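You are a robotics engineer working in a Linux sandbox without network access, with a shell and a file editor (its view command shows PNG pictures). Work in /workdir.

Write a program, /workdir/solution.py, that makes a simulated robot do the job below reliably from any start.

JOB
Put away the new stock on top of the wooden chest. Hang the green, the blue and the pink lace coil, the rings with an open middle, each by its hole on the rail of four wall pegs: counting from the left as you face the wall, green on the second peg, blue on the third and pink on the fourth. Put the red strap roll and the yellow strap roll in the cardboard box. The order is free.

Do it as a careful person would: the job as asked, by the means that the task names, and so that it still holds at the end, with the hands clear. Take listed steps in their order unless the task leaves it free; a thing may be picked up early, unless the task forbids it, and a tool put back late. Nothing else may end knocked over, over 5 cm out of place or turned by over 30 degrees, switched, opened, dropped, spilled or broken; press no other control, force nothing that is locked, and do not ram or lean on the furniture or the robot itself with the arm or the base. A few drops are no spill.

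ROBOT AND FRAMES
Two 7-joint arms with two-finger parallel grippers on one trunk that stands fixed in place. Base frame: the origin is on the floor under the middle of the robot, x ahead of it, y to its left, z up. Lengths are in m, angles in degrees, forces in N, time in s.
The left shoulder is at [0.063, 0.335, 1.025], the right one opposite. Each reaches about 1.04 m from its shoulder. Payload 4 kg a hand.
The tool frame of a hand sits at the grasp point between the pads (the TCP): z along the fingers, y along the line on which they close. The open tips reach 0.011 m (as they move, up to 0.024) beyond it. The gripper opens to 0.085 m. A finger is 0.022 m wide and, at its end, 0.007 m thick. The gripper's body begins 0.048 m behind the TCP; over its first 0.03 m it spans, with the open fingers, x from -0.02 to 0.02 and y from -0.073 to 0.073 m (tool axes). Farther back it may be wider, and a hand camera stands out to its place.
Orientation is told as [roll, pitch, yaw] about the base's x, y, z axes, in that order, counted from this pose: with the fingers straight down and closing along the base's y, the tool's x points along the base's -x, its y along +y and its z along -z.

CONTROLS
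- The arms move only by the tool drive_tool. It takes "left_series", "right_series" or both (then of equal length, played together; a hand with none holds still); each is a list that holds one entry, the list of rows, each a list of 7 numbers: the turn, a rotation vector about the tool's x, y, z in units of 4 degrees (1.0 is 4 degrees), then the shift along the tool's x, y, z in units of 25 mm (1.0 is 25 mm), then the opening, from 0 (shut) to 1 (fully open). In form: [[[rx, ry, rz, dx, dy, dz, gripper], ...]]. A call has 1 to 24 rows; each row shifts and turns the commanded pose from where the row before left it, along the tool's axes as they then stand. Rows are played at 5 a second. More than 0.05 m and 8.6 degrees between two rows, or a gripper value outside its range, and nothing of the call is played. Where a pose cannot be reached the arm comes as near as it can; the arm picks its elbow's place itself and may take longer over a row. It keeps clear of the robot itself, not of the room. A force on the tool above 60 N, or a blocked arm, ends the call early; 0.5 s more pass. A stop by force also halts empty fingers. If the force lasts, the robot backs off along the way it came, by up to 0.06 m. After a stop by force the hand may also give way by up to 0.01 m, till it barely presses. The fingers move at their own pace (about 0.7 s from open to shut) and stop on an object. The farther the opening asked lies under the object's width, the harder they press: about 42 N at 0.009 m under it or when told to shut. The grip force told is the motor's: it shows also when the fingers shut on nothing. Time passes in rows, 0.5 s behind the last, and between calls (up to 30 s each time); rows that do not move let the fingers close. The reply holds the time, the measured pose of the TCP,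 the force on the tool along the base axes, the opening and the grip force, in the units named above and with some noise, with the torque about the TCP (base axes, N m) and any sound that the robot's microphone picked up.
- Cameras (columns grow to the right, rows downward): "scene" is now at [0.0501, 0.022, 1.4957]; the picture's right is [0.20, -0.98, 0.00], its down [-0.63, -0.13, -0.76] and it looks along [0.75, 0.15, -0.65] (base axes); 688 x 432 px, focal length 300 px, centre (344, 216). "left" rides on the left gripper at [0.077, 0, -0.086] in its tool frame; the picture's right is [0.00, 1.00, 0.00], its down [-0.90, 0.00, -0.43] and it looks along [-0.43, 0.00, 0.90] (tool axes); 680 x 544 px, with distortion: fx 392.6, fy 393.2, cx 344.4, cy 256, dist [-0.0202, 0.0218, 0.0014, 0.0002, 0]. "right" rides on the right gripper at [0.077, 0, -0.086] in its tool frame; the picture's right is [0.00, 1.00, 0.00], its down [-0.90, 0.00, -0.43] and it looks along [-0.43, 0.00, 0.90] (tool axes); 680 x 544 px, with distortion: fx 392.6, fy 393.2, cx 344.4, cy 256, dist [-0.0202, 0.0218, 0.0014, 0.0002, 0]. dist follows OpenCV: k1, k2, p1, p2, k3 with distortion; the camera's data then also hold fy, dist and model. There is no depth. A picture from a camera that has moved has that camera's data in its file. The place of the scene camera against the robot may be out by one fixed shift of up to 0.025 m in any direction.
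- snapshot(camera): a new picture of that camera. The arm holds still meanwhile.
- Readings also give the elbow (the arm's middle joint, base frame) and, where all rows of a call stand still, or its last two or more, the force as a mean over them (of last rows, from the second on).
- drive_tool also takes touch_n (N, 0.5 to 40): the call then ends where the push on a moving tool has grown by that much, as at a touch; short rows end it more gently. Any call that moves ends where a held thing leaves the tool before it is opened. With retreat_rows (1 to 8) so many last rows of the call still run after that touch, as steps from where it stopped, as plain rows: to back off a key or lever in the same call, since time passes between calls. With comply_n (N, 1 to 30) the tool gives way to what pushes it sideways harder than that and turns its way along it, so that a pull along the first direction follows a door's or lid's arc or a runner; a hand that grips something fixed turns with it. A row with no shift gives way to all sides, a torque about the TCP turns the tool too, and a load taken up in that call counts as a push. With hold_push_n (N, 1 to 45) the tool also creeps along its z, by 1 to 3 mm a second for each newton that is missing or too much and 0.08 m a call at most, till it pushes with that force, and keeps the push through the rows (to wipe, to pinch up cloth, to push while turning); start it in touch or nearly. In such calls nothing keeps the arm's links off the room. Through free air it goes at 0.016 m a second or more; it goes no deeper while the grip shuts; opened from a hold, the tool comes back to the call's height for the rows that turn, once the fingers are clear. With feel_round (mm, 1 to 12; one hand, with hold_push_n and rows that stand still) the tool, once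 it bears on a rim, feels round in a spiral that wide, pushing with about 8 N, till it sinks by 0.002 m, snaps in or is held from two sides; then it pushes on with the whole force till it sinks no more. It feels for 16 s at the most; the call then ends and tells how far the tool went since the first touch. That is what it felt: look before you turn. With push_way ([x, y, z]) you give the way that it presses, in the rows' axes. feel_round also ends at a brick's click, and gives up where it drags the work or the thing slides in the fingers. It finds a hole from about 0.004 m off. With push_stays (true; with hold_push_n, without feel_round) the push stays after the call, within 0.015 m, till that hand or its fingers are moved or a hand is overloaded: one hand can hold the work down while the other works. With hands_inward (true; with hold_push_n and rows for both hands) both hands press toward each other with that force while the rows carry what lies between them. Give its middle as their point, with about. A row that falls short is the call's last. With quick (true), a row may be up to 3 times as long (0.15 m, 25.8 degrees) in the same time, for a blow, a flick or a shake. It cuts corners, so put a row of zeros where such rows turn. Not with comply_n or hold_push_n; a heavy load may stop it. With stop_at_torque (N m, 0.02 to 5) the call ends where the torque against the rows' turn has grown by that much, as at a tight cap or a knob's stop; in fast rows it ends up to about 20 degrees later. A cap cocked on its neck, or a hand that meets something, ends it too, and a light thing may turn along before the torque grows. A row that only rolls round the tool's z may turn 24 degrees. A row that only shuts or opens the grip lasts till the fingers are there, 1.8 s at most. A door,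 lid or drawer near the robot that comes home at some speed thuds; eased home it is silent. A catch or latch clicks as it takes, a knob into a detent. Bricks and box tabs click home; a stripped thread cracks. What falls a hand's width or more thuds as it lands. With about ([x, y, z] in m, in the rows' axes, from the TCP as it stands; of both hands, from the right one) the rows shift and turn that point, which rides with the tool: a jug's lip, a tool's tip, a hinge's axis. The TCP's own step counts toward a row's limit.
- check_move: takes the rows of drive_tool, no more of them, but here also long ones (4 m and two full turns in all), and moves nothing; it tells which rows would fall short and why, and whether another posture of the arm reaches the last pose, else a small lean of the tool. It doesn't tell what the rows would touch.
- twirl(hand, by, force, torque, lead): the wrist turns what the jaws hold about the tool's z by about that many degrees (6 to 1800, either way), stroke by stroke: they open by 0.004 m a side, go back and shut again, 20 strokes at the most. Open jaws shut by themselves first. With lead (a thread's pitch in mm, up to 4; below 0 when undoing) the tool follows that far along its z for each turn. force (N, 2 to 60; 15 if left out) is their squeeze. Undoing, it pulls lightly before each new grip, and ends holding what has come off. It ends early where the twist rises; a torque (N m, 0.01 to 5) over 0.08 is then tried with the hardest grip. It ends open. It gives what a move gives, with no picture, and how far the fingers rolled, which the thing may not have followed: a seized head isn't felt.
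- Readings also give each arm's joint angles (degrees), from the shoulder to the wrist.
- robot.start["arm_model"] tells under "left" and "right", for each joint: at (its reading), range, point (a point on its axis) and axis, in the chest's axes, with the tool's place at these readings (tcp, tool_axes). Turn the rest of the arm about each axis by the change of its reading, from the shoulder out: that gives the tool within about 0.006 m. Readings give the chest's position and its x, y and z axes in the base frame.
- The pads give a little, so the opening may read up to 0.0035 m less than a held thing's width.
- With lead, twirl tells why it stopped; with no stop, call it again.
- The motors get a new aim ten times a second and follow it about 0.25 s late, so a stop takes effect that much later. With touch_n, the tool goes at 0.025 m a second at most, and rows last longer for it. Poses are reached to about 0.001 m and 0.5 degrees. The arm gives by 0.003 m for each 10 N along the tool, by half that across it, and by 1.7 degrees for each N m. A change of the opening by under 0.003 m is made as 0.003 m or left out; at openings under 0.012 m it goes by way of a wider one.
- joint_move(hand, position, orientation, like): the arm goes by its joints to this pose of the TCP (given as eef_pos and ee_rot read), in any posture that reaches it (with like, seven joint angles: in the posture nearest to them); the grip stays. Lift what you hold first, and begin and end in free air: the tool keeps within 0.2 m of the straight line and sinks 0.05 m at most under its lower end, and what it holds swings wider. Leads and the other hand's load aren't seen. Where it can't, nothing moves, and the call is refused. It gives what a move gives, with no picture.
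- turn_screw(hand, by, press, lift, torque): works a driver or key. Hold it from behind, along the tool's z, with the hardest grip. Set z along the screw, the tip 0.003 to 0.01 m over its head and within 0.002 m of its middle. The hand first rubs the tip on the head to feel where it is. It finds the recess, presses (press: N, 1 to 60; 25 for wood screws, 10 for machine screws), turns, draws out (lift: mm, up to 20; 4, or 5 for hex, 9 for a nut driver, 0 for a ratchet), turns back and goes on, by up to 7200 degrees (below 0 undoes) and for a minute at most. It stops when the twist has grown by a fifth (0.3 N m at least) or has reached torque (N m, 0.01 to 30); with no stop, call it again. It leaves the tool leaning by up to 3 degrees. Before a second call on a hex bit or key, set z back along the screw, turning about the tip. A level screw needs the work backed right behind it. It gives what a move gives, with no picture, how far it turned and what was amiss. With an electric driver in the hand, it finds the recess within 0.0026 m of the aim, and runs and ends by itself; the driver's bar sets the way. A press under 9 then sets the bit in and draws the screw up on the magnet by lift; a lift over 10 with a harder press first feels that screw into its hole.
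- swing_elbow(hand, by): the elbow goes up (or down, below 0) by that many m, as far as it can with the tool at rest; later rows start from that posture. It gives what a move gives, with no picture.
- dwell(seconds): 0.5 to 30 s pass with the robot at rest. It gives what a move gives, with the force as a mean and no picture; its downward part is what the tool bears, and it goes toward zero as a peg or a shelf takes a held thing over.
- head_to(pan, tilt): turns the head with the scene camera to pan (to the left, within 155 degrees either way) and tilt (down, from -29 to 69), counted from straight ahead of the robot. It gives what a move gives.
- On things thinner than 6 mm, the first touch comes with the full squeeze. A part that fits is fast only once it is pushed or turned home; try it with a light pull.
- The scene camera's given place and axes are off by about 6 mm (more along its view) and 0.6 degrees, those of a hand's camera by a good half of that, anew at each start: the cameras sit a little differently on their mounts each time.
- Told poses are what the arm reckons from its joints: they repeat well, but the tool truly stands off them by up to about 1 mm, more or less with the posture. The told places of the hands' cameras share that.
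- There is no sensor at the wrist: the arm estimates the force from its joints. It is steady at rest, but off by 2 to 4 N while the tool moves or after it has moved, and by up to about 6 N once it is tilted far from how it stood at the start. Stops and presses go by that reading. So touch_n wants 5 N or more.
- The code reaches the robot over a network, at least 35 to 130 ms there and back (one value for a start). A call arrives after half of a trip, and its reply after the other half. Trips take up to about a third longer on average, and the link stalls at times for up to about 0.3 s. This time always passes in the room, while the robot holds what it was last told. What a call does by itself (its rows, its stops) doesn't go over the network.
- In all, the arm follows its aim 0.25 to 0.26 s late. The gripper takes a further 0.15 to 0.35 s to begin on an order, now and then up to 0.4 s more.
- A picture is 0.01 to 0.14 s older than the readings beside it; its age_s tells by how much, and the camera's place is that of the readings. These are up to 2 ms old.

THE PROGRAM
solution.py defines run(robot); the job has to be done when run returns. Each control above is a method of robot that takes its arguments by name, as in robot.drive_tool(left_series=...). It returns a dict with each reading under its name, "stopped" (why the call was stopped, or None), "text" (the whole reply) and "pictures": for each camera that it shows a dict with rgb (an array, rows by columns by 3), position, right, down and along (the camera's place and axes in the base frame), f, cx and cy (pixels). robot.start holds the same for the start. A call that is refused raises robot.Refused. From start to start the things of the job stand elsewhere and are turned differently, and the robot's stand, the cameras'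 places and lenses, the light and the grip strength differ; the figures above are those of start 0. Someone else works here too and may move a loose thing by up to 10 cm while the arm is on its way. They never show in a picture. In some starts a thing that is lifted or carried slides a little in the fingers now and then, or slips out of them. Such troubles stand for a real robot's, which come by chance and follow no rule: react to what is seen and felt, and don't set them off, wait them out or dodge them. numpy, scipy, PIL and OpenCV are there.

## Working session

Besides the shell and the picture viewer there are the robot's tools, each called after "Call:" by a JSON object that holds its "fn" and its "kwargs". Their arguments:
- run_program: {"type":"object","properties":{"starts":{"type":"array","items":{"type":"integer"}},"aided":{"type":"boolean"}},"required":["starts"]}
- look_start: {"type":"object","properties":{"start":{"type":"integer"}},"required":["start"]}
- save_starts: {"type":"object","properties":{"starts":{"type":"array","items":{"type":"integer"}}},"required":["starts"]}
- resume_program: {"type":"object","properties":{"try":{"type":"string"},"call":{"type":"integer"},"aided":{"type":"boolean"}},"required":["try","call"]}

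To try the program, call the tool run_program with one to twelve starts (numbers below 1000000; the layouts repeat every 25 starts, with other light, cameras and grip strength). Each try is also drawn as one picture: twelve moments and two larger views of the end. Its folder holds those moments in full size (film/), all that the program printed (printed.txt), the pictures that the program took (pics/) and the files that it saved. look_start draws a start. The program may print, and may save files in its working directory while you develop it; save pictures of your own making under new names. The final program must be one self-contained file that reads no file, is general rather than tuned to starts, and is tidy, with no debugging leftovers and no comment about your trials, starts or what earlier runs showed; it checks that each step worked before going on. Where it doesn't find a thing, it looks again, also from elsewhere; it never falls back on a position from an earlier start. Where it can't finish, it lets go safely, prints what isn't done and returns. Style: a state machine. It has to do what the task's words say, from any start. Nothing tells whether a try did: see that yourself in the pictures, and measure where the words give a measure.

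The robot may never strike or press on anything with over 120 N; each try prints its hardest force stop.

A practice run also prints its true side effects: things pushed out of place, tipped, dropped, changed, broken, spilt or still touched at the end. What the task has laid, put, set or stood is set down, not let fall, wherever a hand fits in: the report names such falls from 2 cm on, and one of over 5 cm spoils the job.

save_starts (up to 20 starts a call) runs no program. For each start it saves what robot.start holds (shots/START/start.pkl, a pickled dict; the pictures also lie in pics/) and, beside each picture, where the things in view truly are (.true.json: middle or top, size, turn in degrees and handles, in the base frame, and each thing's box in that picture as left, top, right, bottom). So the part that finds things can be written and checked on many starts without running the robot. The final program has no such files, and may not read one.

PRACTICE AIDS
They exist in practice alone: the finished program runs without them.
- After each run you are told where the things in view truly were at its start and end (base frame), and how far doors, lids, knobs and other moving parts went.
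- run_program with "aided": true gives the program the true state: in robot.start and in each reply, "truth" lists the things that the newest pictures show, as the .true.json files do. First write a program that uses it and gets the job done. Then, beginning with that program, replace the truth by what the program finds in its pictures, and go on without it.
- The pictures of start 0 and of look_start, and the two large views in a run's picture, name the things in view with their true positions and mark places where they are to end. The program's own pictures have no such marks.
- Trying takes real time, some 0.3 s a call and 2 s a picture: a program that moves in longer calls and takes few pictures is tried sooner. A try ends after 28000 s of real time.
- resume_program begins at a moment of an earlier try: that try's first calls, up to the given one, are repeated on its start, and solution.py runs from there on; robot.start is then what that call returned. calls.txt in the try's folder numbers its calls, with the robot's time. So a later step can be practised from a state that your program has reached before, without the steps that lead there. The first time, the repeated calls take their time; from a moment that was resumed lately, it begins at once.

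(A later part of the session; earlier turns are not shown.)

```bash
cd /workdir; cat dev/p2_room.py
```

```text
# ------------------------------------------------------------------ the room


@dataclass
class Solid:
    """An obstacle: a block, or a cylinder about its z axis."""

    centre: np.ndarray
    axes: np.ndarray
    half: np.ndarray
    round: bool = False

    def distance(self, points):
        local = np.abs((points - self.centre) @ self.axes)
        if self.round:
            local[..., 0], local[..., 1] = np.hypot(local[..., 0], local[..., 1]), 0
        beyond = local - self.half
        return np.linalg.norm(np.maximum(beyond, 0), axis=-1) + np.minimum(beyond.max(axis=-1), 0)


def solids_of(thing):
    if thing.name != "box":
        return [Solid(thing.centre, thing.axes, thing.half, round=True)]
    walls = []
    for way, sign in itertools.product(np.eye(3)[:2], (1, -1)):
        middle = sign * way * (thing.half - CARDBOARD / 2)
        half = np.where(way, CARDBOARD / 2, thing.half)
        walls.append(Solid(thing.centre + thing.axes @ middle, thing.axes, half))
    return walls


class Room:
    """What is known of the chest, the wall, the pegs and the loose things."""

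    def __init__(self, rail, top):
        self.rail = rail  # its middle, on the wall
        self.top = top  # the height of the chest's top
        self.axes = np.eye(3)  # into the wall, to the left, up
        self.pegs = []  # their tips, from left to right
        self.things = {}

    @property
    def origin(self):
        """Where the chest's top meets the wall, under the rail's middle."""
        return np.append(self.rail[:2], self.top)

    @property
    def heading(self):
        return bearing(self.axes[:, 0])

    @property
    def peg_axes(self):
        """Axes whose z runs along a peg toward the wall and whose x points upward."""
        return hand_axes(self.heading, 90 - PEG_RISE)

    def local(self, points):
        return (points - self.origin) @ self.axes

    def point(self, local):
        return self.origin + np.asarray(local) @ self.axes.T

    def set_pegs(self, tips):
        self.pegs = tips + np.outer(tips[:, 2].mean() - tips[:, 2], UP)  # the rail is level
        self.axes = turn("z", bearing(tips[0] - tips[-1]) - 90)
        self.rail = np.mean(tips, axis=0) + PEG_REACH * self.axes[:, 0] - 0.005 * UP

    def set_top(self, height):
        for thing in self.things.values():
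            thing.centre[2] += height - self.top
        self.top = height

    def over_chest(self, point, margin):
        ahead, left, _ = self.local(point)
        return -CHEST_DEPTH - margin < ahead < margin and abs(left) < CHEST_WIDTH / 2 + margin

    def over_box(self, point):
        box = self.things.get("box")
        return bool(box and (np.abs(box.local(point)) < box.half)[:2].all())

    def floor_under(self, point):
        return self.top + CARDBOARD * self.over_box(point)

    def is_hung(self, name):
        return name in self.things and self.things[name].centre[2] > self.top + 0.15

    def is_threaded(self, coil):
        """Whether the coil's peg goes through its hole."""
        *aside, depth = (coil.centre - self.pegs[PEG_OF[coil.name]]) @ self.peg_axes
        squareness = abs(coil.axes[:, 2] @ self.peg_axes[:, 2])
        return np.hypot(*aside) < HOLE_RADIUS and depth > THREADED / 2 and squareness > 0.85

    def is_done(self, name):
        if name in PEG_OF or name not in self.things:
            return self.is_hung(name)
        centre = self.things[name].centre
        return self.over_box(centre) and centre[2] < self.top + 2 * SHAPES["box"][2] - 0.005

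    def solids(self, but=None):
        solids = [s for name, thing in self.things.items() if name != but for s in solids_of(thing)]
        for tip in self.pegs:
            half = np.array([PEG_RADIUS, PEG_RADIUS, PEG_REACH / 2])
            solids.append(Solid(tip + self.peg_axes[:, 2] * half[2], self.peg_axes, half, round=True))
        return solids + [Solid(self.rail, self.axes, np.array([0.022, CHEST_WIDTH / 2, 0.04]))]

    def clearance(self, balls, solids):
        """The least room around the balls of each pose; the top counts as a little lower."""
        centres, radii = balls[..., :3], balls[..., 3]
        ahead, left, height = np.moveaxis(self.local(centres), -1, 0)
        bounds = [-ahead, CHEST_WIDTH / 2 + ELBOW_ROOM - np.abs(left), height + 0.012]
        least = np.min(bounds + [solid.distance(centres) for solid in solids], axis=0)
        return (least - radii).min(axis=-1)

    def is_flat(self, thing):
        return thing.centre[2] < self.floor_under(thing.centre) + thing.half[2] + 0.005

    def oddness(self, thing):
        """A pose's misfit, and more if it is new, upside down, in something else or in the air."""
        last = self.things.get(thing.name)
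        surprise = (min(thing.offset(last) / 0.03, 1) if last else 0) + (thing.axes[2, 2] < 0)
        room = self.clearance(thing.balls(), self.solids(but=thing.name))
        unsound = -room if self.is_flat(thing) or thing.lean > 75 else abs(room)
        return thing.misfit + 0.0005 * surprise + 0.15 * np.clip(unsound - 0.004, 0, 0.015)

    def pose_of(self, name, blob):
        """Where a thing would be that shows as this blob: hung, flat or propped up."""
        if name in PEG_OF and len(self.pegs):
            middle = self.pegs[PEG_OF[name]] + self.peg_axes @ [-HOLE_RADIUS, 0, THREADED]
            if np.linalg.norm(np.cross(middle - blob.origin, blob.ray)) < 0.045:
                hung = Thing(name, middle, self.peg_axes @ turn("x", 180))
                return hung.fitted(blob, (0.01, 0.01, 0.02), (15, 15, 40), self.peg_axes)
        spot = on_plane(blob.origin, blob.ray, self.origin + 0.02 * UP)
        if blob.ray[2] > 0 or not self.over_chest(spot, margin=0.04):
            return None
        floor = self.top if name == "box" else self.floor_under(spot)
        guess = name, blob, floor, self.things.get(name)
        poses = [(self.oddness(pose), pose) for pose in lying(*guess)]
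        handicap = 0.0005 + 0.25 * blob.grain(spot)
        if name != "box" and blob.whole > 0.5 and all(odd > handicap for odd, _ in poses):
            poses += [(self.oddness(pose) + handicap, pose) for pose in propped(*guess)]
        return min(poses, key=lambda pair: pair[0])[1] if poses else None

    def locate(self, name, blobs):
        """The pose that best explains one of the blobs; it replaces a less certain one."""
        fits = [(pose, b) for b in blobs if b.whole > 0.3 and (pose := self.pose_of(name, b))]
        if not fits:
            return None
        new, blob = min(fits, key=lambda fit: fit[0].misfit * fit[0].doubt)
        old = self.things.get(name)
        if not (old and old.doubt < 0.7 * new.doubt and old.explains(blob)):
            self.things[name] = new
        return new

    def observe(self, view, held=None):
        """Bring the things' poses up to date from a view; returns the names of those it shows."""
        seen = {"box"} if self.locate("box", view.blobs("box")) else set()
        rim = self.things["box"].balls() if "box" in self.things else NO_BALLS
        known = [held] if held else []
        for name in (name for name in ROUND if not (held and held.name == name)):
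            blobs = [b for b in view.blobs(name, rim) if not any(k.covers(b) for k in known)]
            if pose := self.locate(name, blobs):
                seen.add(name)
                known.append(pose)
        return seen


# ------------------------------------------------------------------ the arms


class Link:
    """The robot's controls, and its newest readings."""

    def __init__(self, robot):
        self.robot = robot
        self.reading = dict(robot.start)

    def call(self, control, **arguments):
        """Use a control; returns whether it ended at the touch that was asked for."""
        try:
            reply = getattr(self.robot, control)(**arguments)
        except self.robot.Refused as refusal:
            raise Setback(f"{control} was refused: {refusal}") from refusal
        self.reading.update(reply)
        stopped = reply.get("stopped")
        if stopped and "as was asked" not in stopped:
            raise Setback(stopped)
        return bool(stopped)

    def picture(self, camera):
        self.call("snapshot", camera=camera)
        return self.reading["pictures"][camera]


class Arm:
    """One arm, with what its hand holds, as a thing in the tool frame."""

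    def __init__(self, link, side):
        self.link, self.side, self.sign = link, side, SIDES[side]
        self.opening = MAX_GAP
        self.held = None

    def read(self, name):
        return np.array(self.link.reading[f"{self.side}_{name}"], float)

    @property
    def gap(self):
        return float(self.read("finger_gap"))

    @property
    def joints(self):
        return self.read("joint angles")

    @property
    def pose(self):
        rotation = Rotation.from_euler("xyz", self.read("ee_rot"), degrees=True)
        return self.read("eef_pos"), rotation.as_matrix() @ AXES_AT_ZERO

    @property
    def load(self):
        """What the hand holds, in the base frame."""
        return self.held and self.held.in_base(*self.pose)

    @property
    def park_pose(self):
        return PARK * [1, self.sign, 1], hand_axes(0, 10)

    @property
    def is_twisted(self):
        """Whether the arm has left the kind of posture that the plans count on."""
        return not np.abs(self.joints - joints_for(self.side, *self.pose)).max() < 60

    def balls(self):
        return arm_balls(*self.pose, self.read("elbow"), self.gap)

    def solid(self):
        """The hand and wrist as an obstacle to the other arm."""
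        position, axes = self.pose
        return Solid(position - 0.17 * axes[:, 2], axes, np.array([0.1, 0.1, 0.2]), round=True)

    def is_at(self, position, axes, within=0.008, degrees=4):
        here, now = self.pose
        return np.linalg.norm(here - position) < within and angle_between(now, axes) < degrees

    def check_arrival(self, position, axes):
        if not self.is_at(position, axes):
            raise Setback(f"the {self.side} arm fell short")

    def play(self, rows, **options):
        options[f"{self.side}_series"] = [np.insert(rows, 6, self.opening / MAX_GAP, 1).tolist()]
        return self.link.call("drive_tool", **options)

    def grip(self, opening):
        self.opening = opening
        self.play(np.zeros((3, 6)))

    def open(self):
        self.grip(MAX_GAP)
        if self.gap < MAX_GAP - 0.002:
            self.grip(0)
            raise Setback("the fingers have no room to open")

    def follow(self, positions, axes, **options):
        """Take the tool through these poses; returns whether a touch ended the move."""
        here, now = self.pose
        before = np.insert(axes[:-1], 0, now, axis=0)
        shifts = np.einsum("ni,nij->nj", np.diff(positions, axis=0, prepend=[here]), before)
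        rows = np.column_stack([turn_between(before, axes) / ROW_TURN, shifts / ROW_SHIFT])
        for first in range(0, len(rows), MAX_ROWS):
            if self.play(rows[first : first + MAX_ROWS], **options):
                return True
        self.check_arrival(positions[-1], axes[-1])
        return False

    def slide(self, position, axes=None, step=0.02, **options):
        """Go straight to a pose; returns whether a touch ended the move."""
        here, now = self.pose
        rotation = turn_between(now, now if axes is None else axes)
        count = int(max(np.linalg.norm(position - here) / step, np.linalg.norm(rotation) / 6)) + 1
        shares = np.linspace(0, 1, count + 1)[1:, None]
        turns = Rotation.from_rotvec(shares * rotation, degrees=True).as_matrix()
        return self.follow(here + shares * (position - here), now @ turns, **options)

    def creep(self, position):
        """Go slowly toward a position; returns whether something stops the tool on the way.

        The force reading is rough, so a touch counts only when it recurs at the same place.
        """
        last = np.inf
        while self.slide(position, step=0.001, touch_n=GENTLE):
            left = np.linalg.norm(position - self.pose[0])
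            if left > last - 0.0015:
                return True
            last = left
        return False

    def swing(self, posture):
        """Go to a posture with the tool on a straight line, and keep the elbow up."""
        positions, axes, _ = pose_for(self.side, straight_path(self.side, self.joints, posture, 21))
        step = np.linalg.norm(np.diff(positions, axis=0), axis=1).max()
        count = int(20 * max(step / 0.035, angle_between(axes[:-1], axes[1:]).max() / 7)) + 2
        path = straight_path(self.side, self.joints, posture, count)
        positions, axes, elbows = pose_for(self.side, path[1:])
        self.follow(positions, axes)
        if np.linalg.norm(self.read("elbow") - elbows[-1]) > 0.06:
            self.link.call("swing_elbow", hand=self.side, by=0.2)

    def untwist(self):
        """Take the usual posture for parking, by the joints."""
        position, axes = self.park_pose
        self.link.call(
            "joint_move",
            hand=self.side,
            position=position.tolist(),
            orientation=Rotation.from_matrix(axes @ AXES_AT_ZERO).as_euler("xyz", True).tolist(),
            like=joints_for(self.side, position, axes).tolist(),
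        )


# ------------------------------------------------------------------ planning


@dataclass
class Plan:
    """A tool pose at which to take or leave a thing; false if there is none."""

    cost: float = np.inf
    position: np.ndarray = None
    axes: np.ndarray = None
    arm: Arm = None
    direct: bool = True  # whether the thing can go to its goal in this grasp
    pull: np.ndarray = None  # how to slide the thing, if it is dragged instead

    def __bool__(self):
        return bool(self.cost < np.inf)

    @property
    def hover(self):
        return self.position + HOVER * UP, self.axes


def cheapest(costs, positions, axes):
    best = np.argmin(costs)
    return Plan(costs[best], positions[best], axes[best])


class Planner:
    """Chooses grasps, places and routes that the arms can reach and that are clear of the room."""

    def __init__(self, room, arms):
        self.room, self.arms = room, arms

    def obstacles(self, arm, but):
        return self.room.solids(but) + [other.solid() for other in self.arms if other is not arm]

    def costs(self, arm, positions, axes, ways, but=None, held=None, gap=MAX_GAP):
        """How awkward it is to take each pose at each of the offsets; infinite if it can't be."""
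        costs = np.zeros(len(positions))
        solids = self.obstacles(arm, but)
        least = np.full(len(positions), ROOMY)
        for offset in ways:
            live = np.flatnonzero(least > TIGHT)
            joints = joints_for(arm.side, positions[live] + offset, axes[live])
            reached = ~np.isnan(joints[:, 0])
            least[live[~reached]] = 0
            live, joints = live[reached], joints[reached]
            balls = arm_balls(*pose_for(arm.side, joints), gap, held)
            least[live] = np.minimum(least[live], self.room.clearance(balls, solids))
            strain = np.maximum(28 - joints[:, 3], 0) / 7 + (joints[:, 4] / 70) ** 2
            costs[live] = np.maximum(costs[live], strain + (joints[:, 6] / 150) ** 2)
        return np.where(least > TIGHT, costs + 8 * (1 - least / ROOMY) ** 2, np.inf)

    def grasp(self, thing):
        """The best way to take a thing from above."""
        return min((self.grasp_by(arm, thing) for arm in self.arms), key=lambda plan: plan.cost)

    def grasp_by(self, arm, thing):
        """An arm's best grasp of a thing, counting what it then takes to put it away."""
        costs, positions, axes, tilts = self.holds(arm, thing)
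        best = Plan()
        for tilt in TILTS:
            plan = cheapest(np.where(tilts == tilt, costs, np.inf), positions, axes)
            if plan.cost < best.cost:
                held = thing.in_tool(plan.position, plan.axes)
                onward = self.goal(arm, held).cost if thing.lean < 20 else np.inf
                plan.cost += min(onward, RELAY_COST)
                if plan.cost < best.cost:
                    best = replace(plan, arm=arm, direct=onward < RELAY_COST)
        return best

    def holds(self, arm, thing):
        """Costs, poses and tilts of grasps along a level line through a thing's centre.

        On a coil the pads reach down to the floor, to get past its ridge; on a roll they stay
        higher, for room in the box. The more they tilt, the nearer to their corners they pinch.
        """
        headings, tilts = grid(range(-180, 180, 5), TILTS).T
        axes, slant, width = hand_axes(headings, tilts), np.radians(tilts), 2 * thing.half[1]
        height = max(thing.centre[2] - 0.008, self.room.floor_under(thing.centre) + RIDGE)
        pinch = np.append(thing.centre[:2], height + (0.004 if thing.name in ROLLS else 0))
        aside = 0.007 * np.minimum(tilts / 25, 1)
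        from_tip = (RIDGE - (FINGER_HALF_WIDTH - aside) * np.sin(slant)) / np.cos(slant)
        in_tool = np.column_stack([-aside, 0 * aside, tip_reach(width) - from_tip])
        positions = pinch - np.einsum("nij,nj->ni", axes, in_tool)

        span = thing.extent(axes[..., 1]) + thing.extent(-axes[..., 1])
        fits = (np.abs(axes[..., 1] @ thing.axes[:, 2]) < 0.25) & (span < MAX_GAP - 0.005)
        costs = np.full(len(axes), np.inf)
        costs[fits] = self.costs(arm, positions[fits], axes[fits], DESCENT, thing.name)
        costs += (span - width) / 0.002 + tilts / (6 if thing.name in PEG_OF else 25)
        costs += np.linalg.norm(axes - arm.pose[1], axis=(1, 2)) / 3
        return costs + 3 * np.linalg.norm(thing.centre - arm.pose[0]), positions, axes, tilts

    def drag(self, thing):
        """The best way to slide a hemmed-in thing into the open, with shut fingers on its middle."""
        room, name = self.room, thing.name
        if not room.is_flat(thing):
            return Plan()
        pulls = np.concatenate([length * compass(12) for length in (0.04, 0.08, 0.12)])
        shifts = np.insert(np.linspace(0 * pulls, pulls, 7), 3, 0, axis=-1)
        margins = room.clearance(thing.balls() + shifts[:, :, None], room.solids(but=name))
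        pulls = pulls[margins.min(axis=0) > min(margins[0, 0], 0) - 0.002]

        headings, tilts = grid(range(-180, 180, 15), TILTS).T
        axes = hand_axes(headings, tilts)
        tips = np.outer(np.minimum(tilts / 25, 1), [-FINGER_HALF_WIDTH, 0, 0]) + tip_reach(0) * UP
        spot = thing.centre + thing.half[2] * (UP if name in ROLLS else -UP)
        positions = spot - np.einsum("nij,nj->ni", axes, tips)
        for pull in pulls[np.argsort(self.spot_costs(thing.centre + pulls, but=name))][:8]:
            ways = np.concatenate([DESCENT, [pull / 2], DESCENT + pull])
            plans = []
            for arm in self.arms:
                costs = self.costs(arm, positions, axes, ways, name, gap=0) + tilts / 10
                plans.append(replace(cheapest(costs, positions, axes), arm=arm, pull=pull))
            if best := min(plans, key=lambda plan: plan.cost):
                return best
        return Plan()

    def goal(self, arm, held):
        return self.hanging(arm, held) if held.name in PEG_OF else self.boxing(arm, held)

    def hanging(self, arm, held):
        """The pose in which the held coil is threaded on its peg."""
        peg_axes = self.room.peg_axes
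        middle = self.room.pegs[PEG_OF[held.name]] + THREADED * peg_axes[:, 2]
        turns, nods = grid((0, -8, 8), (0, -8, 8)).T
        axes = hand_axes(self.room.heading + turns, 90 - PEG_RISE + level_tilt(held) + nods)
        positions = middle - axes @ held.centre
        ways = np.outer((0, 0.5, 1), -STAND_OFF * peg_axes[:, 2])
        costs = self.costs(arm, positions, axes, ways, held.name)
        return cheapest(costs + (np.abs(turns) + np.abs(nods)) / 6, positions, axes)

    def settings(self, arm, held, floors, headings):
        """Costs and poses, by spot and heading, for setting the held thing down on these points."""
        axes = hand_axes(headings, np.clip(level_tilt(held), TILTS[0], TILTS[-1]))
        rest = held.extent(-UP @ axes[0]) * UP
        positions = (floors[:, None] + rest - axes @ held.centre).reshape(-1, 3)
        axes = np.tile(axes, (len(floors), 1, 1))
        costs = self.costs(arm, positions, axes, DESCENT, held.name, held)
        costs += np.linalg.norm(axes - arm.pose[1], axis=(1, 2)) / 6
        return costs.reshape(len(floors), -1), positions, axes

    def boxing(self, arm, held):
        """The pose that sets the held roll down in the box and leaves room for the other one."""
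        box = self.room.things.get("box")
        if not box:
            return Plan()
        spots = grid(np.linspace(-0.06, 0.06, 13), (-0.025, -0.012, 0, 0.012, 0.025), [0])
        floors = box.centre + spots @ box.axes.T + (CARDBOARD - box.half[2]) * UP
        headings = bearing(box.axes[:, 0]) + np.arange(0, 360, 15)
        costs, positions, axes = self.settings(arm, held, floors, headings)
        boxed = [self.room.things[n] for n in ROLLS if n != held.name and self.room.is_done(n)]
        if not boxed:
            apart = np.linalg.norm(spots[:, None] - spots, axis=2) > 2 * held.half[0] + ROOMY
            second = np.where(apart, costs.min(axis=1), np.inf).min(axis=1)
            costs = (costs + np.minimum(second, 8)[:, None]) / 2
        plan = cheapest(costs.ravel(), positions, axes)
        if boxed and boxed[0].lean < 20 and not plan:
            on_top = boxed[0].centre + (boxed[0].half[2] + ROOMY) * UP
            costs, positions, axes = self.settings(arm, held, on_top[None], headings)
            plan = cheapest(costs.ravel() + 2 + level_tilt(held) / 5, positions - ROOMY * UP, axes)
        return plan

    def spot_costs(self, spots, but=None):
        """How far points are from the best place for either hand to work, and how hemmed in."""
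        costs = 12 * np.hypot(self.room.local(spots)[:, 0] + 0.33, spots[:, 1] / 2)
        for solid in self.room.solids(but):
            costs += np.maximum(0.1 - solid.distance(spots), 0) * 80
        return costs + [0 if self.room.over_chest(spot, margin=-0.06) else np.inf for spot in spots]

    def free_spots(self):
        """The best points on the top, with their costs."""
        spots = self.room.point(grid(np.arange(-0.38, -0.19, 0.03), np.arange(-0.3, 0.31, 0.03), [0]))
        spots = spots[[not self.room.over_box(spot) for spot in spots]]
        costs = self.spot_costs(spots + 0.01 * UP)
        order = np.argsort(costs)[:40]
        return spots[order], costs[order]

    def relay(self, arm, held):
        """The pose that sets the held thing down on a free spot."""
        spots, spot_costs = self.free_spots()
        costs, positions, axes = self.settings(arm, held, spots, np.arange(-180, 180, 15))
        askew = np.abs((axes @ held.axes[:, 0]) @ self.room.axes[:, 1]) * (held.name in PEG_OF)
        return cheapest((costs + spot_costs[:, None]).ravel() + askew, positions, axes)

    def route(self, arm, position, axes):
        """Postures that lead to a pose, by way of points farther back or up where needed."""
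        goal = joints_for(arm.side, position, axes)
        if np.isnan(goal).any():
            raise Setback(f"the {arm.side} arm can't reach there")
        solids = self.obstacles(arm, arm.held and arm.held.name)

        def clearance(path):
            balls = arm_balls(*pose_for(arm.side, path), arm.gap, arm.held)
            return self.room.clearance(balls, solids).min()

        def detours(position, axes):
            postures = joints_for(arm.side, position + DETOURS, np.array([axes] * len(DETOURS)))
            return [[]] + [[posture] for posture in postures if not np.isnan(posture).any()]

        wanted = min(2 * ROOMY, clearance(np.array([arm.joints, goal])) - 0.004)
        routes = [a + b + [goal] for a in detours(*arm.pose) for b in detours(position, axes)]
        best, best_room = None, -np.inf
        for route in sorted(routes, key=len):
            legs = itertools.pairwise([arm.joints, *route])
            path = np.concatenate([straight_path(arm.side, *leg, 25) for leg in legs])
            room = clearance(path) if within_limits(path).all() else min(clearance(path), 0)
            if room > best_room + 0.002:
                best, best_room = route, room
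            if best_room > wanted:
                break
        if best_room < min(0, wanted):
            raise Setback(f"there is no clear way for the {arm.side} arm")
        return best


def level_tilt(held):
    """The tilt of the hand at which the thing that it holds lies level."""
    axis = held.axes[:, 2] * np.sign(held.axes[2, 2])
    return np.degrees(np.arctan2(-axis[0], axis[2]))
```

```bash
cd /workdir; cat dev/p3_job.py; cat dev/dbg.py; cat dev/sab_drag.py; cat dev/t_drift.py
```

```text
# ------------------------------------------------------------------- the job


class State(Enum):
    FIND_CHEST = auto()
    FIND_PEGS = auto()
    FEEL_TOP = auto()
    SURVEY = auto()
    CHOOSE = auto()
    SEARCH = auto()
    AIM = auto()
    DRAG = auto()
    GRASP = auto()
    HANG = auto()
    BOX = auto()
    RELAY = auto()
    RECOVER = auto()
    FINISH = auto()


class Job:
    """The state machine: each state is the method of its name, and returns the next state."""

    def __init__(self, robot):
        self.link = Link(robot)
        self.arms = [Arm(self.link, side) for side in SIDES]
        self.arm = self.arms[0]  # the one at work
        self.shift = {}  # by camera: the error in its told place
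        self.wood = {}  # by camera: the wood's tint
        self.room = self.planner = None
        self.stage = State.FIND_CHEST  # where to go on after a setback
        self.tries = Counter()  # by thing and by stage
        self.seen = set()  # the things that have been seen since the last one was handled
        self.boxed = set()  # the rolls that have been seen to lie in the box
        self.lookouts = []  # the places from which to look for the others
        self.target = self.plan = None  # the thing in work, and its grasp

    def run(self):
        state, setbacks = self.stage, 0
        while state:
            try:
                state = getattr(self, state.name.lower())()
            except Setback as setback:
                print(f"{state.name}: {setback}")
                setbacks += 1
                state = State.RECOVER if setbacks < MAX_SETBACKS else State.FINISH

    def attempt(self, options):
        """Count a try at the present stage, and take the next of these options for it."""
        self.tries[self.stage] += 1
        return options[(self.tries[self.stage] - 1) % len(options)]

    # ---- moving and looking

    def travel(self, arm, position, axes):
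        if arm is not self.arm:
            self.park(self.arm)
            self.arm = arm
        if arm.is_at(position, axes, within=0.03, degrees=12):
            arm.slide(position, axes)
        elif self.planner:
            for posture in self.planner.route(arm, position, axes):
                arm.swing(posture)
        else:
            arm.swing(joints_for(arm.side, position, axes))

    def park(self, arm):
        if not arm.is_at(*arm.park_pose, within=0.02):
            try:
                self.travel(arm, *arm.park_pose)
            except Setback:
                if np.linalg.norm(arm.pose[0] - arm.park_pose[0]) > 0.1:
                    raise
        if arm.is_twisted or not arm.is_at(*arm.park_pose, within=0.02):
            arm.untwist()

    def view(self, camera):
        picture = self.link.picture(camera)
        if camera not in self.wood:
            self.wood[camera] = wood_tint(picture["rgb"])
            self.shift[camera] = finger_shift(picture) if camera in SIDES else np.zeros(3)
        arms = np.concatenate([arm.balls() for arm in self.arms])
        return View(picture, self.shift[camera], self.wood[camera], arms)

    def view_from(self, arm, lens, heading, tilt):
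        axes = hand_axes(heading, tilt)
        self.travel(arm, lens - axes @ CAMERA_IN_TOOL, axes)
        return self.view(arm.side)

    def between_fingers(self, thing, view, shifts, turns, frame):
        """How a thing that is expected at about this pose really lies, in the tool frame."""
        blobs = view.blobs(thing.name)
        poses = [pose for blob in blobs if (pose := thing.fitted(blob, shifts, turns, frame))]
        if not poses:
            raise Setback(f"the {thing.name} one is not between the fingers as it should be")
        return min(poses, key=lambda pose: pose.misfit).in_tool(*self.arm.pose)

    def check_hold(self, view):
        """Measure the held thing anew; returns whether it sits as it did before."""
        arm, before = self.arm, self.arm.held
        play = (0.008, 0.002, 0.002), (3, 8, 20), arm.pose[1]
        arm.held = self.between_fingers(arm.load, view, *play)
        return np.linalg.norm(arm.held.centre - before.centre) < 0.004

    # ---- measuring the room

    def find_chest(self):
        """Find the top's height from the things on it, with both hands' cameras, then the wall."""
        ahead, aside, height, tilt = self.attempt(OVERVIEWS)
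        views = [
            self.view_from(arm, np.array([ahead, aside * arm.sign, height]), -15 * arm.sign, tilt)
            for arm in self.arms
        ]
        top = top_height(views)
        self.park(self.arm)
        self.link.call("head_to", pan=0, tilt=35)
        head = self.view("scene")
        room = Room(head.rail_middle(top), top)
        for view in views:
            room.observe(view)
        lens = head.true_origin(room.things.values())
        self.shift["scene"] += (lens - head.origin) @ head.axes
        head.origin = lens
        room.rail = head.rail_middle(top)
        self.room, self.planner = room, Planner(room, self.arms)
        self.stage = State.FIND_PEGS
        return self.stage

    def find_pegs(self):
        """Triangulate the pegs' tips from views down on the rail."""
        room, (back, up) = self.room, self.attempt(PEG_VIEWS)
        sights = []
        for arm, aside in itertools.product(self.arms, (0.17, 0.05)):
            lens = room.rail + [-back, aside * arm.sign, up]
            view = self.view_from(arm, lens, -12 * arm.sign, 68)
            sights += [(view.origin, ray) for ray in view.peg_rays(room.origin)]
        tip_plane = room.point([-PEG_REACH, 0, 0]), room.axes[:, 0]
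        sights.sort(key=lambda sight: -on_plane(*sight, *tip_plane)[1])
        across = [on_plane(*sight, *tip_plane)[1] for sight in sights]
        groups = np.split(np.array(sights), np.flatnonzero(np.diff(across) < -0.04) + 1)
        tips = [crossing(group[:, 0], group[:, 1], 0.004) for group in groups if len(group) > 2]
        tips = np.array([tip for tip in tips if tip is not None])
        if len(tips) != PEG_COUNT or np.ptp(np.diff(tips, axis=0), axis=0).max() > 0.012:
            raise Setback("the pegs are not clearly seen")
        room.set_pegs(tips)
        self.stage = State.FEEL_TOP
        return self.stage

    def feel_top(self):
        """Touch a free spot of the top with shut fingers, for its exact height."""
        room, arm = self.room, self.attempt(self.arms[::-1])
        spots, costs = self.planner.free_spots()
        axes = np.array([hand_axes(room.heading, 0)] * len(spots))
        positions = spots + tip_reach(0) * UP
        costs += self.planner.costs(arm, positions, axes, DESCENT)
        plan = cheapest(costs, positions, axes)
        self.travel(arm, *plan.hover)
        room.observe(self.view(arm.side))
        if np.isinf(self.planner.costs(arm, plan.position[None], axes[:1], DESCENT, gap=0)[0]):
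            raise Setback("the spot is no longer free")
        arm.grip(0)
        touched = self.lower(plan.position, above=0.012, below=0.015)
        height = arm.pose[0][2] - tip_reach(0)
        arm.slide(*plan.hover)
        arm.open()
        if not touched or abs(height - room.top) > 0.009:
            raise Setback("the top was not felt where it was seen")
        room.set_top(height)
        self.stage = State.SURVEY
        return self.stage

    # ---- finding the next thing

    def survey(self):
        """With the arms out of the way, see from the head what lies where."""
        for arm in self.arms:
            self.park(arm)
        self.seen = self.room.observe(self.view("scene"))
        self.seen |= set(filter(self.room.is_done, self.boxed))  # the box may hide them
        self.lookouts = list(itertools.product(SEARCH_VIEWS, self.arms))
        return State.CHOOSE

    def choose(self):
        """Pick a thing that is seen and not put away, or else look for those that are not seen."""
        open_work = [name for name in STOCK if self.tries[name] < MAX_TRIES]
        for name in sorted(open_work, key=lambda name: self.tries[name] // 3):
            needed = {name} if name in PEG_OF else {name, "box"}
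            if needed <= self.seen and not self.room.is_done(name):
                self.tries[name] += 1
                self.target = name
                return State.AIM
        if self.lookouts and not {"box", *open_work} <= self.seen:
            return State.SEARCH
        return State.FINISH

    def search(self):
        """Look from a hand for what the head doesn't see."""
        room, ((back, aside, height, tilt), arm) = self.room, self.lookouts.pop(0)
        lens = room.point([-back, aside * arm.sign, height])
        self.seen |= room.observe(self.view_from(arm, lens, room.heading - 12 * arm.sign, tilt))
        return State.CHOOSE

    # ---- taking a thing

    def aim(self):
        """Hover over the target until a second picture bears out the plan made from one."""
        name, room = self.target, self.room
        for look in range(8):
            planned = room.things[name]
            self.plan = plan = self.planner.grasp(planned) or self.planner.drag(planned)
            if not plan:
                print(f"No way to take the {name} one as it seems to lie")
                planned.doubt = np.inf
                self.seen.discard(name)
                return State.CHOOSE
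            self.travel(plan.arm, *plan.hover)
            if name not in room.observe(self.view(plan.arm.side)):
                raise Setback(f"the {name} one is not under the hand")
            if room.is_done(name):
                return State.CHOOSE
            if look and room.things[name].offset(planned) < 0.0025:
                return State.GRASP if plan.pull is None else State.DRAG
        raise Setback(f"the {name} one doesn't lie still")

    def drag(self):
        """Slide the target to where it can be grasped: a roll by its top, a coil by its hole."""
        arm, plan = self.arm, self.plan
        arm.grip(0)
        if not self.lower(plan.position, above=0.03, below=0.008):
            raise Setback(f"the {self.target} one was not felt")
        if self.target in ROLLS:
            down = (-UP @ plan.axes).tolist()
            arm.slide(arm.pose[0] + plan.pull, step=0.005, hold_push_n=GENTLE, push_way=down)
        else:
            arm.slide(arm.pose[0] + 0.002 * UP)
            arm.slide(arm.pose[0] + plan.pull, step=0.005, touch_n=GUARD)
        arm.slide(arm.pose[0] + HOVER * UP)
        arm.open()
        return State.SURVEY

    def grasp(self):
        """Go down round the target, close on it and lift it."""
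        arm, plan, name = self.arm, self.plan, self.target
        if arm.slide(plan.position, plan.axes, step=0.005, touch_n=GUARD):
            raise Setback("the fingers met something on the way down")
        expected = self.room.things[name]
        sway = 0 if self.room.is_flat(expected) else 8
        play = (0.008, 0.008, 0.002), (sway, sway, 20), np.eye(3)
        thing = self.between_fingers(expected, self.view(arm.side), *play)
        if np.linalg.norm(thing.in_base(*arm.pose).centre - expected.centre) > 0.007:
            raise Setback(f"the {name} one has moved")
        arm.grip(0)
        if abs(arm.gap - 2 * thing.half[1]) > 0.008:
            raise Setback(f"the fingers closed to {arm.gap:.3f} m on the {name} one")
        thing.centre[1] = 0  # the pads have centred it
        arm.held = thing
        del self.room.things[name]
        arm.slide(*plan.hover)
        if not plan.direct:
            return State.RELAY
        return State.HANG if name in PEG_OF else State.BOX

    # ---- putting it away

    def hang(self):
        """Thread the held coil on its peg, lower it till the peg bears it, and let go."""
        arm = self.arm
        back = -STAND_OFF * self.room.peg_axes[:, 2]
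        for _ in range(4):
            plan = self.planner.hanging(arm, arm.held)
            if not plan:
                return State.RELAY
            if arm.is_at(plan.position + back, plan.axes, within=0.003, degrees=10):
                break
            self.travel(arm, plan.position + back, plan.axes)
            self.check_hold(self.view(arm.side))
        else:
            raise Setback("the coil doesn't sit still in the hand")
        if arm.slide(arm.pose[0] - back, step=0.005, touch_n=GENTLE):
            raise Setback("the coil met the peg's tip")
        self.check_hold(self.view(arm.side))
        if not self.room.is_threaded(arm.load):
            raise Setback("the peg is not through the coil")
        if not arm.creep(arm.pose[0] - (HOLE_RADIUS + 0.009) * UP):
            raise Setback("the peg does not bear the coil")
        self.release()
        arm.slide(arm.pose[0] + back)
        return State.SURVEY

    def box(self):
        """Carry the held roll over the box, wherever that stands by then, and set it down."""
        arm, room, name = self.arm, self.room, self.target
        for _ in range(5):
            planned = dict(room.things)
            plan = self.planner.boxing(arm, arm.held)
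            if not plan:
                return State.RELAY
            self.travel(arm, *plan.hover)
            view = self.view(arm.side)
            steady = self.check_hold(view)
            seen = room.observe(view, arm.load)
            if "box" not in seen and "box" not in room.observe(self.view("scene"), arm.load):
                raise Setback("the box is not under the hand")
            shifts = [room.things[n].offset(planned[n]) for n in {"box", *ROLLS} & planned.keys()]
            if steady and max(shifts) < 0.005:
                break
        else:
            raise Setback("the box doesn't stand still")
        self.set_down(plan)
        if name not in room.observe(self.view(arm.side)) or not room.is_done(name):
            raise Setback(f"the {name} roll is not seen in the box")
        self.boxed.add(name)
        return State.SURVEY

    def relay(self):
        """Set the held thing down on a free spot, to be taken anew."""
        arm = self.arm
        for _ in range(3):
            plan = self.planner.relay(arm, arm.held)
            if not plan:
                raise Setback("there is no free spot")
            if arm.is_at(*plan.hover):
                break
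            self.travel(arm, *plan.hover)
            self.room.observe(self.view(arm.side), arm.load)
        self.set_down(plan)
        return State.SURVEY

    def lower(self, position, above, below):
        """Go down till something is touched, slowly from just above a position to just below it."""
        if self.arm.slide(position + above * UP, step=0.005, touch_n=GUARD):
            return True
        return self.arm.creep(position - below * UP)

    def set_down(self, plan):
        if not self.lower(plan.position, above=0.008, below=0.015):
            raise Setback("nothing bears the thing")
        if self.arm.pose[0][2] > plan.position[2] + 0.016:
            raise Setback("something is in the way")
        self.release()
        self.arm.slide(*plan.hover)

    def release(self):
        arm = self.arm
        arm.open()
        self.room.things[arm.held.name] = replace(arm.load, doubt=0.004)
        arm.held = None

    # ---- when a step fails

    def back_off(self):
        """Move the hand clear: up from the top, or back from the pegs."""
        arm, room = self.arm, self.room
        position, axes = arm.pose
        ahead, _, height = room.local(position)
        if height < HOVER:
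            arm.slide(position + (HOVER + 0.02 - height) * UP)
        elif axes[2, 2] > -0.5 and ahead > -PEG_REACH - 0.05:
            arm.slide(position - (ahead + PEG_REACH + 0.06) * room.peg_axes[:, 2])

    def recover(self):
        """Get to a safe state, with empty and open hands, and take up the work again."""
        arm = self.arm
        if self.room and self.target in self.room.things:
            self.room.things[self.target].doubt = np.inf
        if arm.held:
            arm.grip(0)
            if arm.gap < arm.held.half[1]:
                arm.held = None
        if not arm.held and arm.gap > 0.005:  # let go of whatever is caught
            arm.grip(max(arm.opening, min(arm.gap + 0.012, MAX_GAP)))
        if self.room:
            self.back_off()
        if arm.is_twisted:
            self.park(arm)
        if arm.held:
            return State.RELAY
        arm.open()
        return self.stage if self.tries[self.stage] < MAX_TRIES else State.FINISH

    def finish(self):
        """Set down what is still held, take the hands clear and tell what is not done."""
        arm, room = self.arm, self.room
        with suppress(Setback):
            if arm.held:
                self.back_off()
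                self.relay()
        with suppress(Setback):
            if arm.held and self.lower(arm.pose[0] - room.local(arm.pose[0])[2] * UP, 0.05, 0):
                self.release()
                self.back_off()
        with suppress(Setback):
            self.park(arm)
        for name in STOCK:
            if not (name in self.seen and room.is_done(name)):
                print(f"Not done: the {name} {'lace coil' if name in PEG_OF else 'strap roll'}")


def run(robot):
    Job(robot).run()


# ===== development only =====
import pickle as _pk, time as _time, traceback as _tb
_LOG = open("log.txt", "w")
def _log(*a):
    print(*a, file=_LOG, flush=True)
np.set_printoptions(precision=4, suppress=True, linewidth=220)
def _fmt(t):
    return "%s %s yaw %.0f lean %.0f mf %.1f dbt %.1f" % (t.name, t.centre, bearing(t.axes[:, 0]) % 180, t.lean, t.misfit * 1e3, t.doubt * 1e3)
_N = [0]; _JOB = [None]; _TRUTH = [None]
_call = Link.call
def _lcall(self, control, **a):
    try:
        return _call(self, control, **a)
    finally:
        _N[0] += 1; r = self.reading
        h = a.get("hand") or ("left" if "left_series" in a else "right" if "right_series" in a else None)
        if h: _log("  #%d %.1f %s %s p %s rpy %s q %s F %s gap %s %s" % (_N[0], r["clock"], control[:5], h[0], r[h + "_eef_pos"], r[h + "_ee_rot"], [int(x) for x in r[h + "_joint angles"]], r[h + "_contact_force"], r[h + "_finger_gap"], r["stopped"] or ""))
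        else: _log("  #%d %s %s" % (_N[0], control, a))
        if control == "snapshot": _TRUTH[0] = r.get("truth")
Link.call = _lcall
def _near(t):
    c = [x for x in (_TRUTH[0] or []) if "centre" in x and "drawer" not in x["name"]]
    if not c: return ""
    x = min(c, key=lambda x: np.linalg.norm(t.centre - x["centre"]))
    return " | true %s yaw %.0f tilt %s err %s" % (x["centre"], x["yaw"] % 180, x.get("tilt"), np.round((t.centre - x["centre"]) * 1e3, 1))
_obs = Room.observe
def _lobs(self, view, *a, **k):
    before = dict(self.things); seen = _obs(self, view, *a, **k)
    for n in SHAPES:
        if n in seen: t = self.things[n]; _log("      seen", _fmt(t), "*" if before.get(n) is not t else "(kept)", _near(t))
    return seen
Room.observe = _lobs
_lih = Job.between_fingers
def _llih(self, *a):
    t = _lih(self, *a); w = t.in_base(*self.arm.pose)
    _log("      in hand", t.centre,  "level tilt %.0f" % level_tilt(t), "yaw %.0f" % (bearing(t.axes[:, 0]) % 180), _near(w)); return t
Job.between_fingers = _llih
for _n in ("grasp", "drag", "boxing", "hanging", "relay"):
    def _w(f, n):
        def g(self, *a):
            self.depth = getattr(self, "depth", 0) + 1; t0 = _time.time()
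            try: p = f(self, *a)
            finally: self.depth -= 1
            if not self.depth:
                if not p: _log("      plan", n, None)
                else: _log("      plan %s cost %.1f %s %s heading %.0f tilt %.0f pull %s direct %s (%.1fs)" % (n, p.cost, p.arm.side if p.arm else "", p.position, bearing(p.axes[:, 1]) + 90, np.degrees(np.arctan2(p.axes[2, 0], -p.axes[2, 2])), p.pull, p.direct, _time.time() - t0))
            return p
        return g
    setattr(Planner, _n, _w(getattr(Planner, _n), _n))
for _s in State:
    def _w(f, s):
        def g(self):
            _log("==", s.name, self.target, "call", _N[0])
            if s is State.SURVEY or s is State.AIM:
                _pk.dump(dict(origin=self.room.origin, rail=self.room.rail, axes=self.room.axes, pegs=self.room.pegs, things={k: vars(v) for k, v in self.room.things.items()}, shift=self.shift, wood=self.wood, reading={k: v for k, v in self.link.reading.items() if k != "pictures"}), open("job_%03d.pkl" % _N[0], "wb"))
            try: return f(self)
            except Setback as e:
                _log("!! SETBACK", s.name, e); raise
            except Exception:
                _log(_tb.format_exc()); raise
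            finally:
                if s in (State.FIND_PEGS, State.FEEL_TOP) and self.room: _log("   room", self.room.origin, self.room.heading, np.array(self.room.pegs).ravel(), self.shift)
        return g
    setattr(Job, _s.name.lower(), _w(getattr(Job, _s.name.lower()), _s))

# ===== sabotage: first a drag of each thing, then tilted grasps of the coils
_g, _d = Planner.grasp, Planner.drag
_DRAGGED = set(); _ALL = TILTS
def _sg(self, thing):
    global TILTS
    if thing.name not in _DRAGGED: return Plan()
    TILTS = {"green": (30,), "blue": (40,), "pink": (50,)}.get(thing.name, _ALL) if _JOB[0].tries[thing.name] < 4 else _ALL
    try: return _g(self, thing)
    finally: TILTS = _ALL
def _sd(self, thing):
    global TILTS
    TILTS = {"blue": (30,), "pink": (50,)}.get(thing.name, _ALL)
    try: return _d(self, thing)
    finally: TILTS = _ALL
Planner.grasp, Planner.drag = _sg, _sd
_jd = Job.drag
def _sjd(self):
    _JOB[0] = self; _DRAGGED.add(self.target); return _jd(self)
Job.drag = _sjd
import re,glob,sys,pickle,numpy as np
from vis import *
np.set_printoptions(precision=0,suppress=True,linewidth=200)
M=[]
for f in sorted(glob.glob('../runs/01[6-9]*/log.txt')):
    last={}; rows=[]
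    for l in open(f):
        m=re.match(r'  #(\d+) ([\d.]+) (\w+) ([lr]) p (\[.*?\]) rpy (\[.*?\]) q (\[.*?\]) F \[.*?\] gap ([\d.]+)(.*)',l)
        if m: rows.append((int(m[1]),float(m[2]),m[3],{'l':'left','r':'right'}[m[4]],np.array(eval(m[5])),Rotation.from_euler('xyz',eval(m[6]),degrees=True).as_matrix()@AXES_AT_ZERO,np.array(eval(m[7]),float),m[9].strip()))
    for i,r in enumerate(rows):
        p=last.get(r[3]); last[r[3]]=r
        if p and r[2]=='drive' and np.linalg.norm(r[4]-p[4])>0.11 and not r[7] and r[1]-rows[i-1][1]<5.2 and np.linalg.norm(rows[min(i+1,len(rows)-1)][4]-r[4])<9: M.append((f[8:-8],r[0],r[3],p[6],r[4],r[5],r[6]))
def jac(side,q):
    p,A,_=pose_for(side,q); P,B,_=pose_for(side,q+np.eye(7)*0.1)
    return np.concatenate([(P-p),np.radians(turn_between(A,B))@A.T],1).T/np.radians(0.1),p,A
def sim(side,q,goal,W=np.ones(7),k=0):
    P,A,_=pose_for(side,straight_path(side,q,goal,30)); q=q.copy(); out=[]
    for p,a in zip(P[1:],A[1:]):
        for _ in range(2):
            J,p0,A0=jac(side,q); e=np.concatenate([p-p0,A0@np.radians(turn_between(A0,a))])
            q+=np.degrees(W*(J.T@np.linalg.solve((J*W)@J.T+1e-5*np.eye(6),e)))
        out.append(q.copy())
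    return np.array(out)
if __name__=='__main__':
    print(len(M)); E=[]
    for run,n,side,q0,p,A,q1 in M:
        g=joints_for(side,p,A)
        if np.isnan(g).any(): continue
        s=sim(side,q0,g)[-1]; e=lambda q:pose_for(side,q)[2][1]*SIDES[side]*1e3
        E.append((e(q1)-e(g),e(s)-e(g)))
        if abs(E[-1][0])>45 or abs(E[-1][0]-E[-1][1])>30: print(run,n,side[0],q0,'->',q1,'sim',s,'plan',g,'elbow out: real %.0f sim %.0f, y %.0f'%(*E[-1],e(q1)))
    E=np.array(E); print(np.std(E,0),np.std(E[:,0]-E[:,1]),np.percentile(E[:,0],[0,5,50,95,100]))
```

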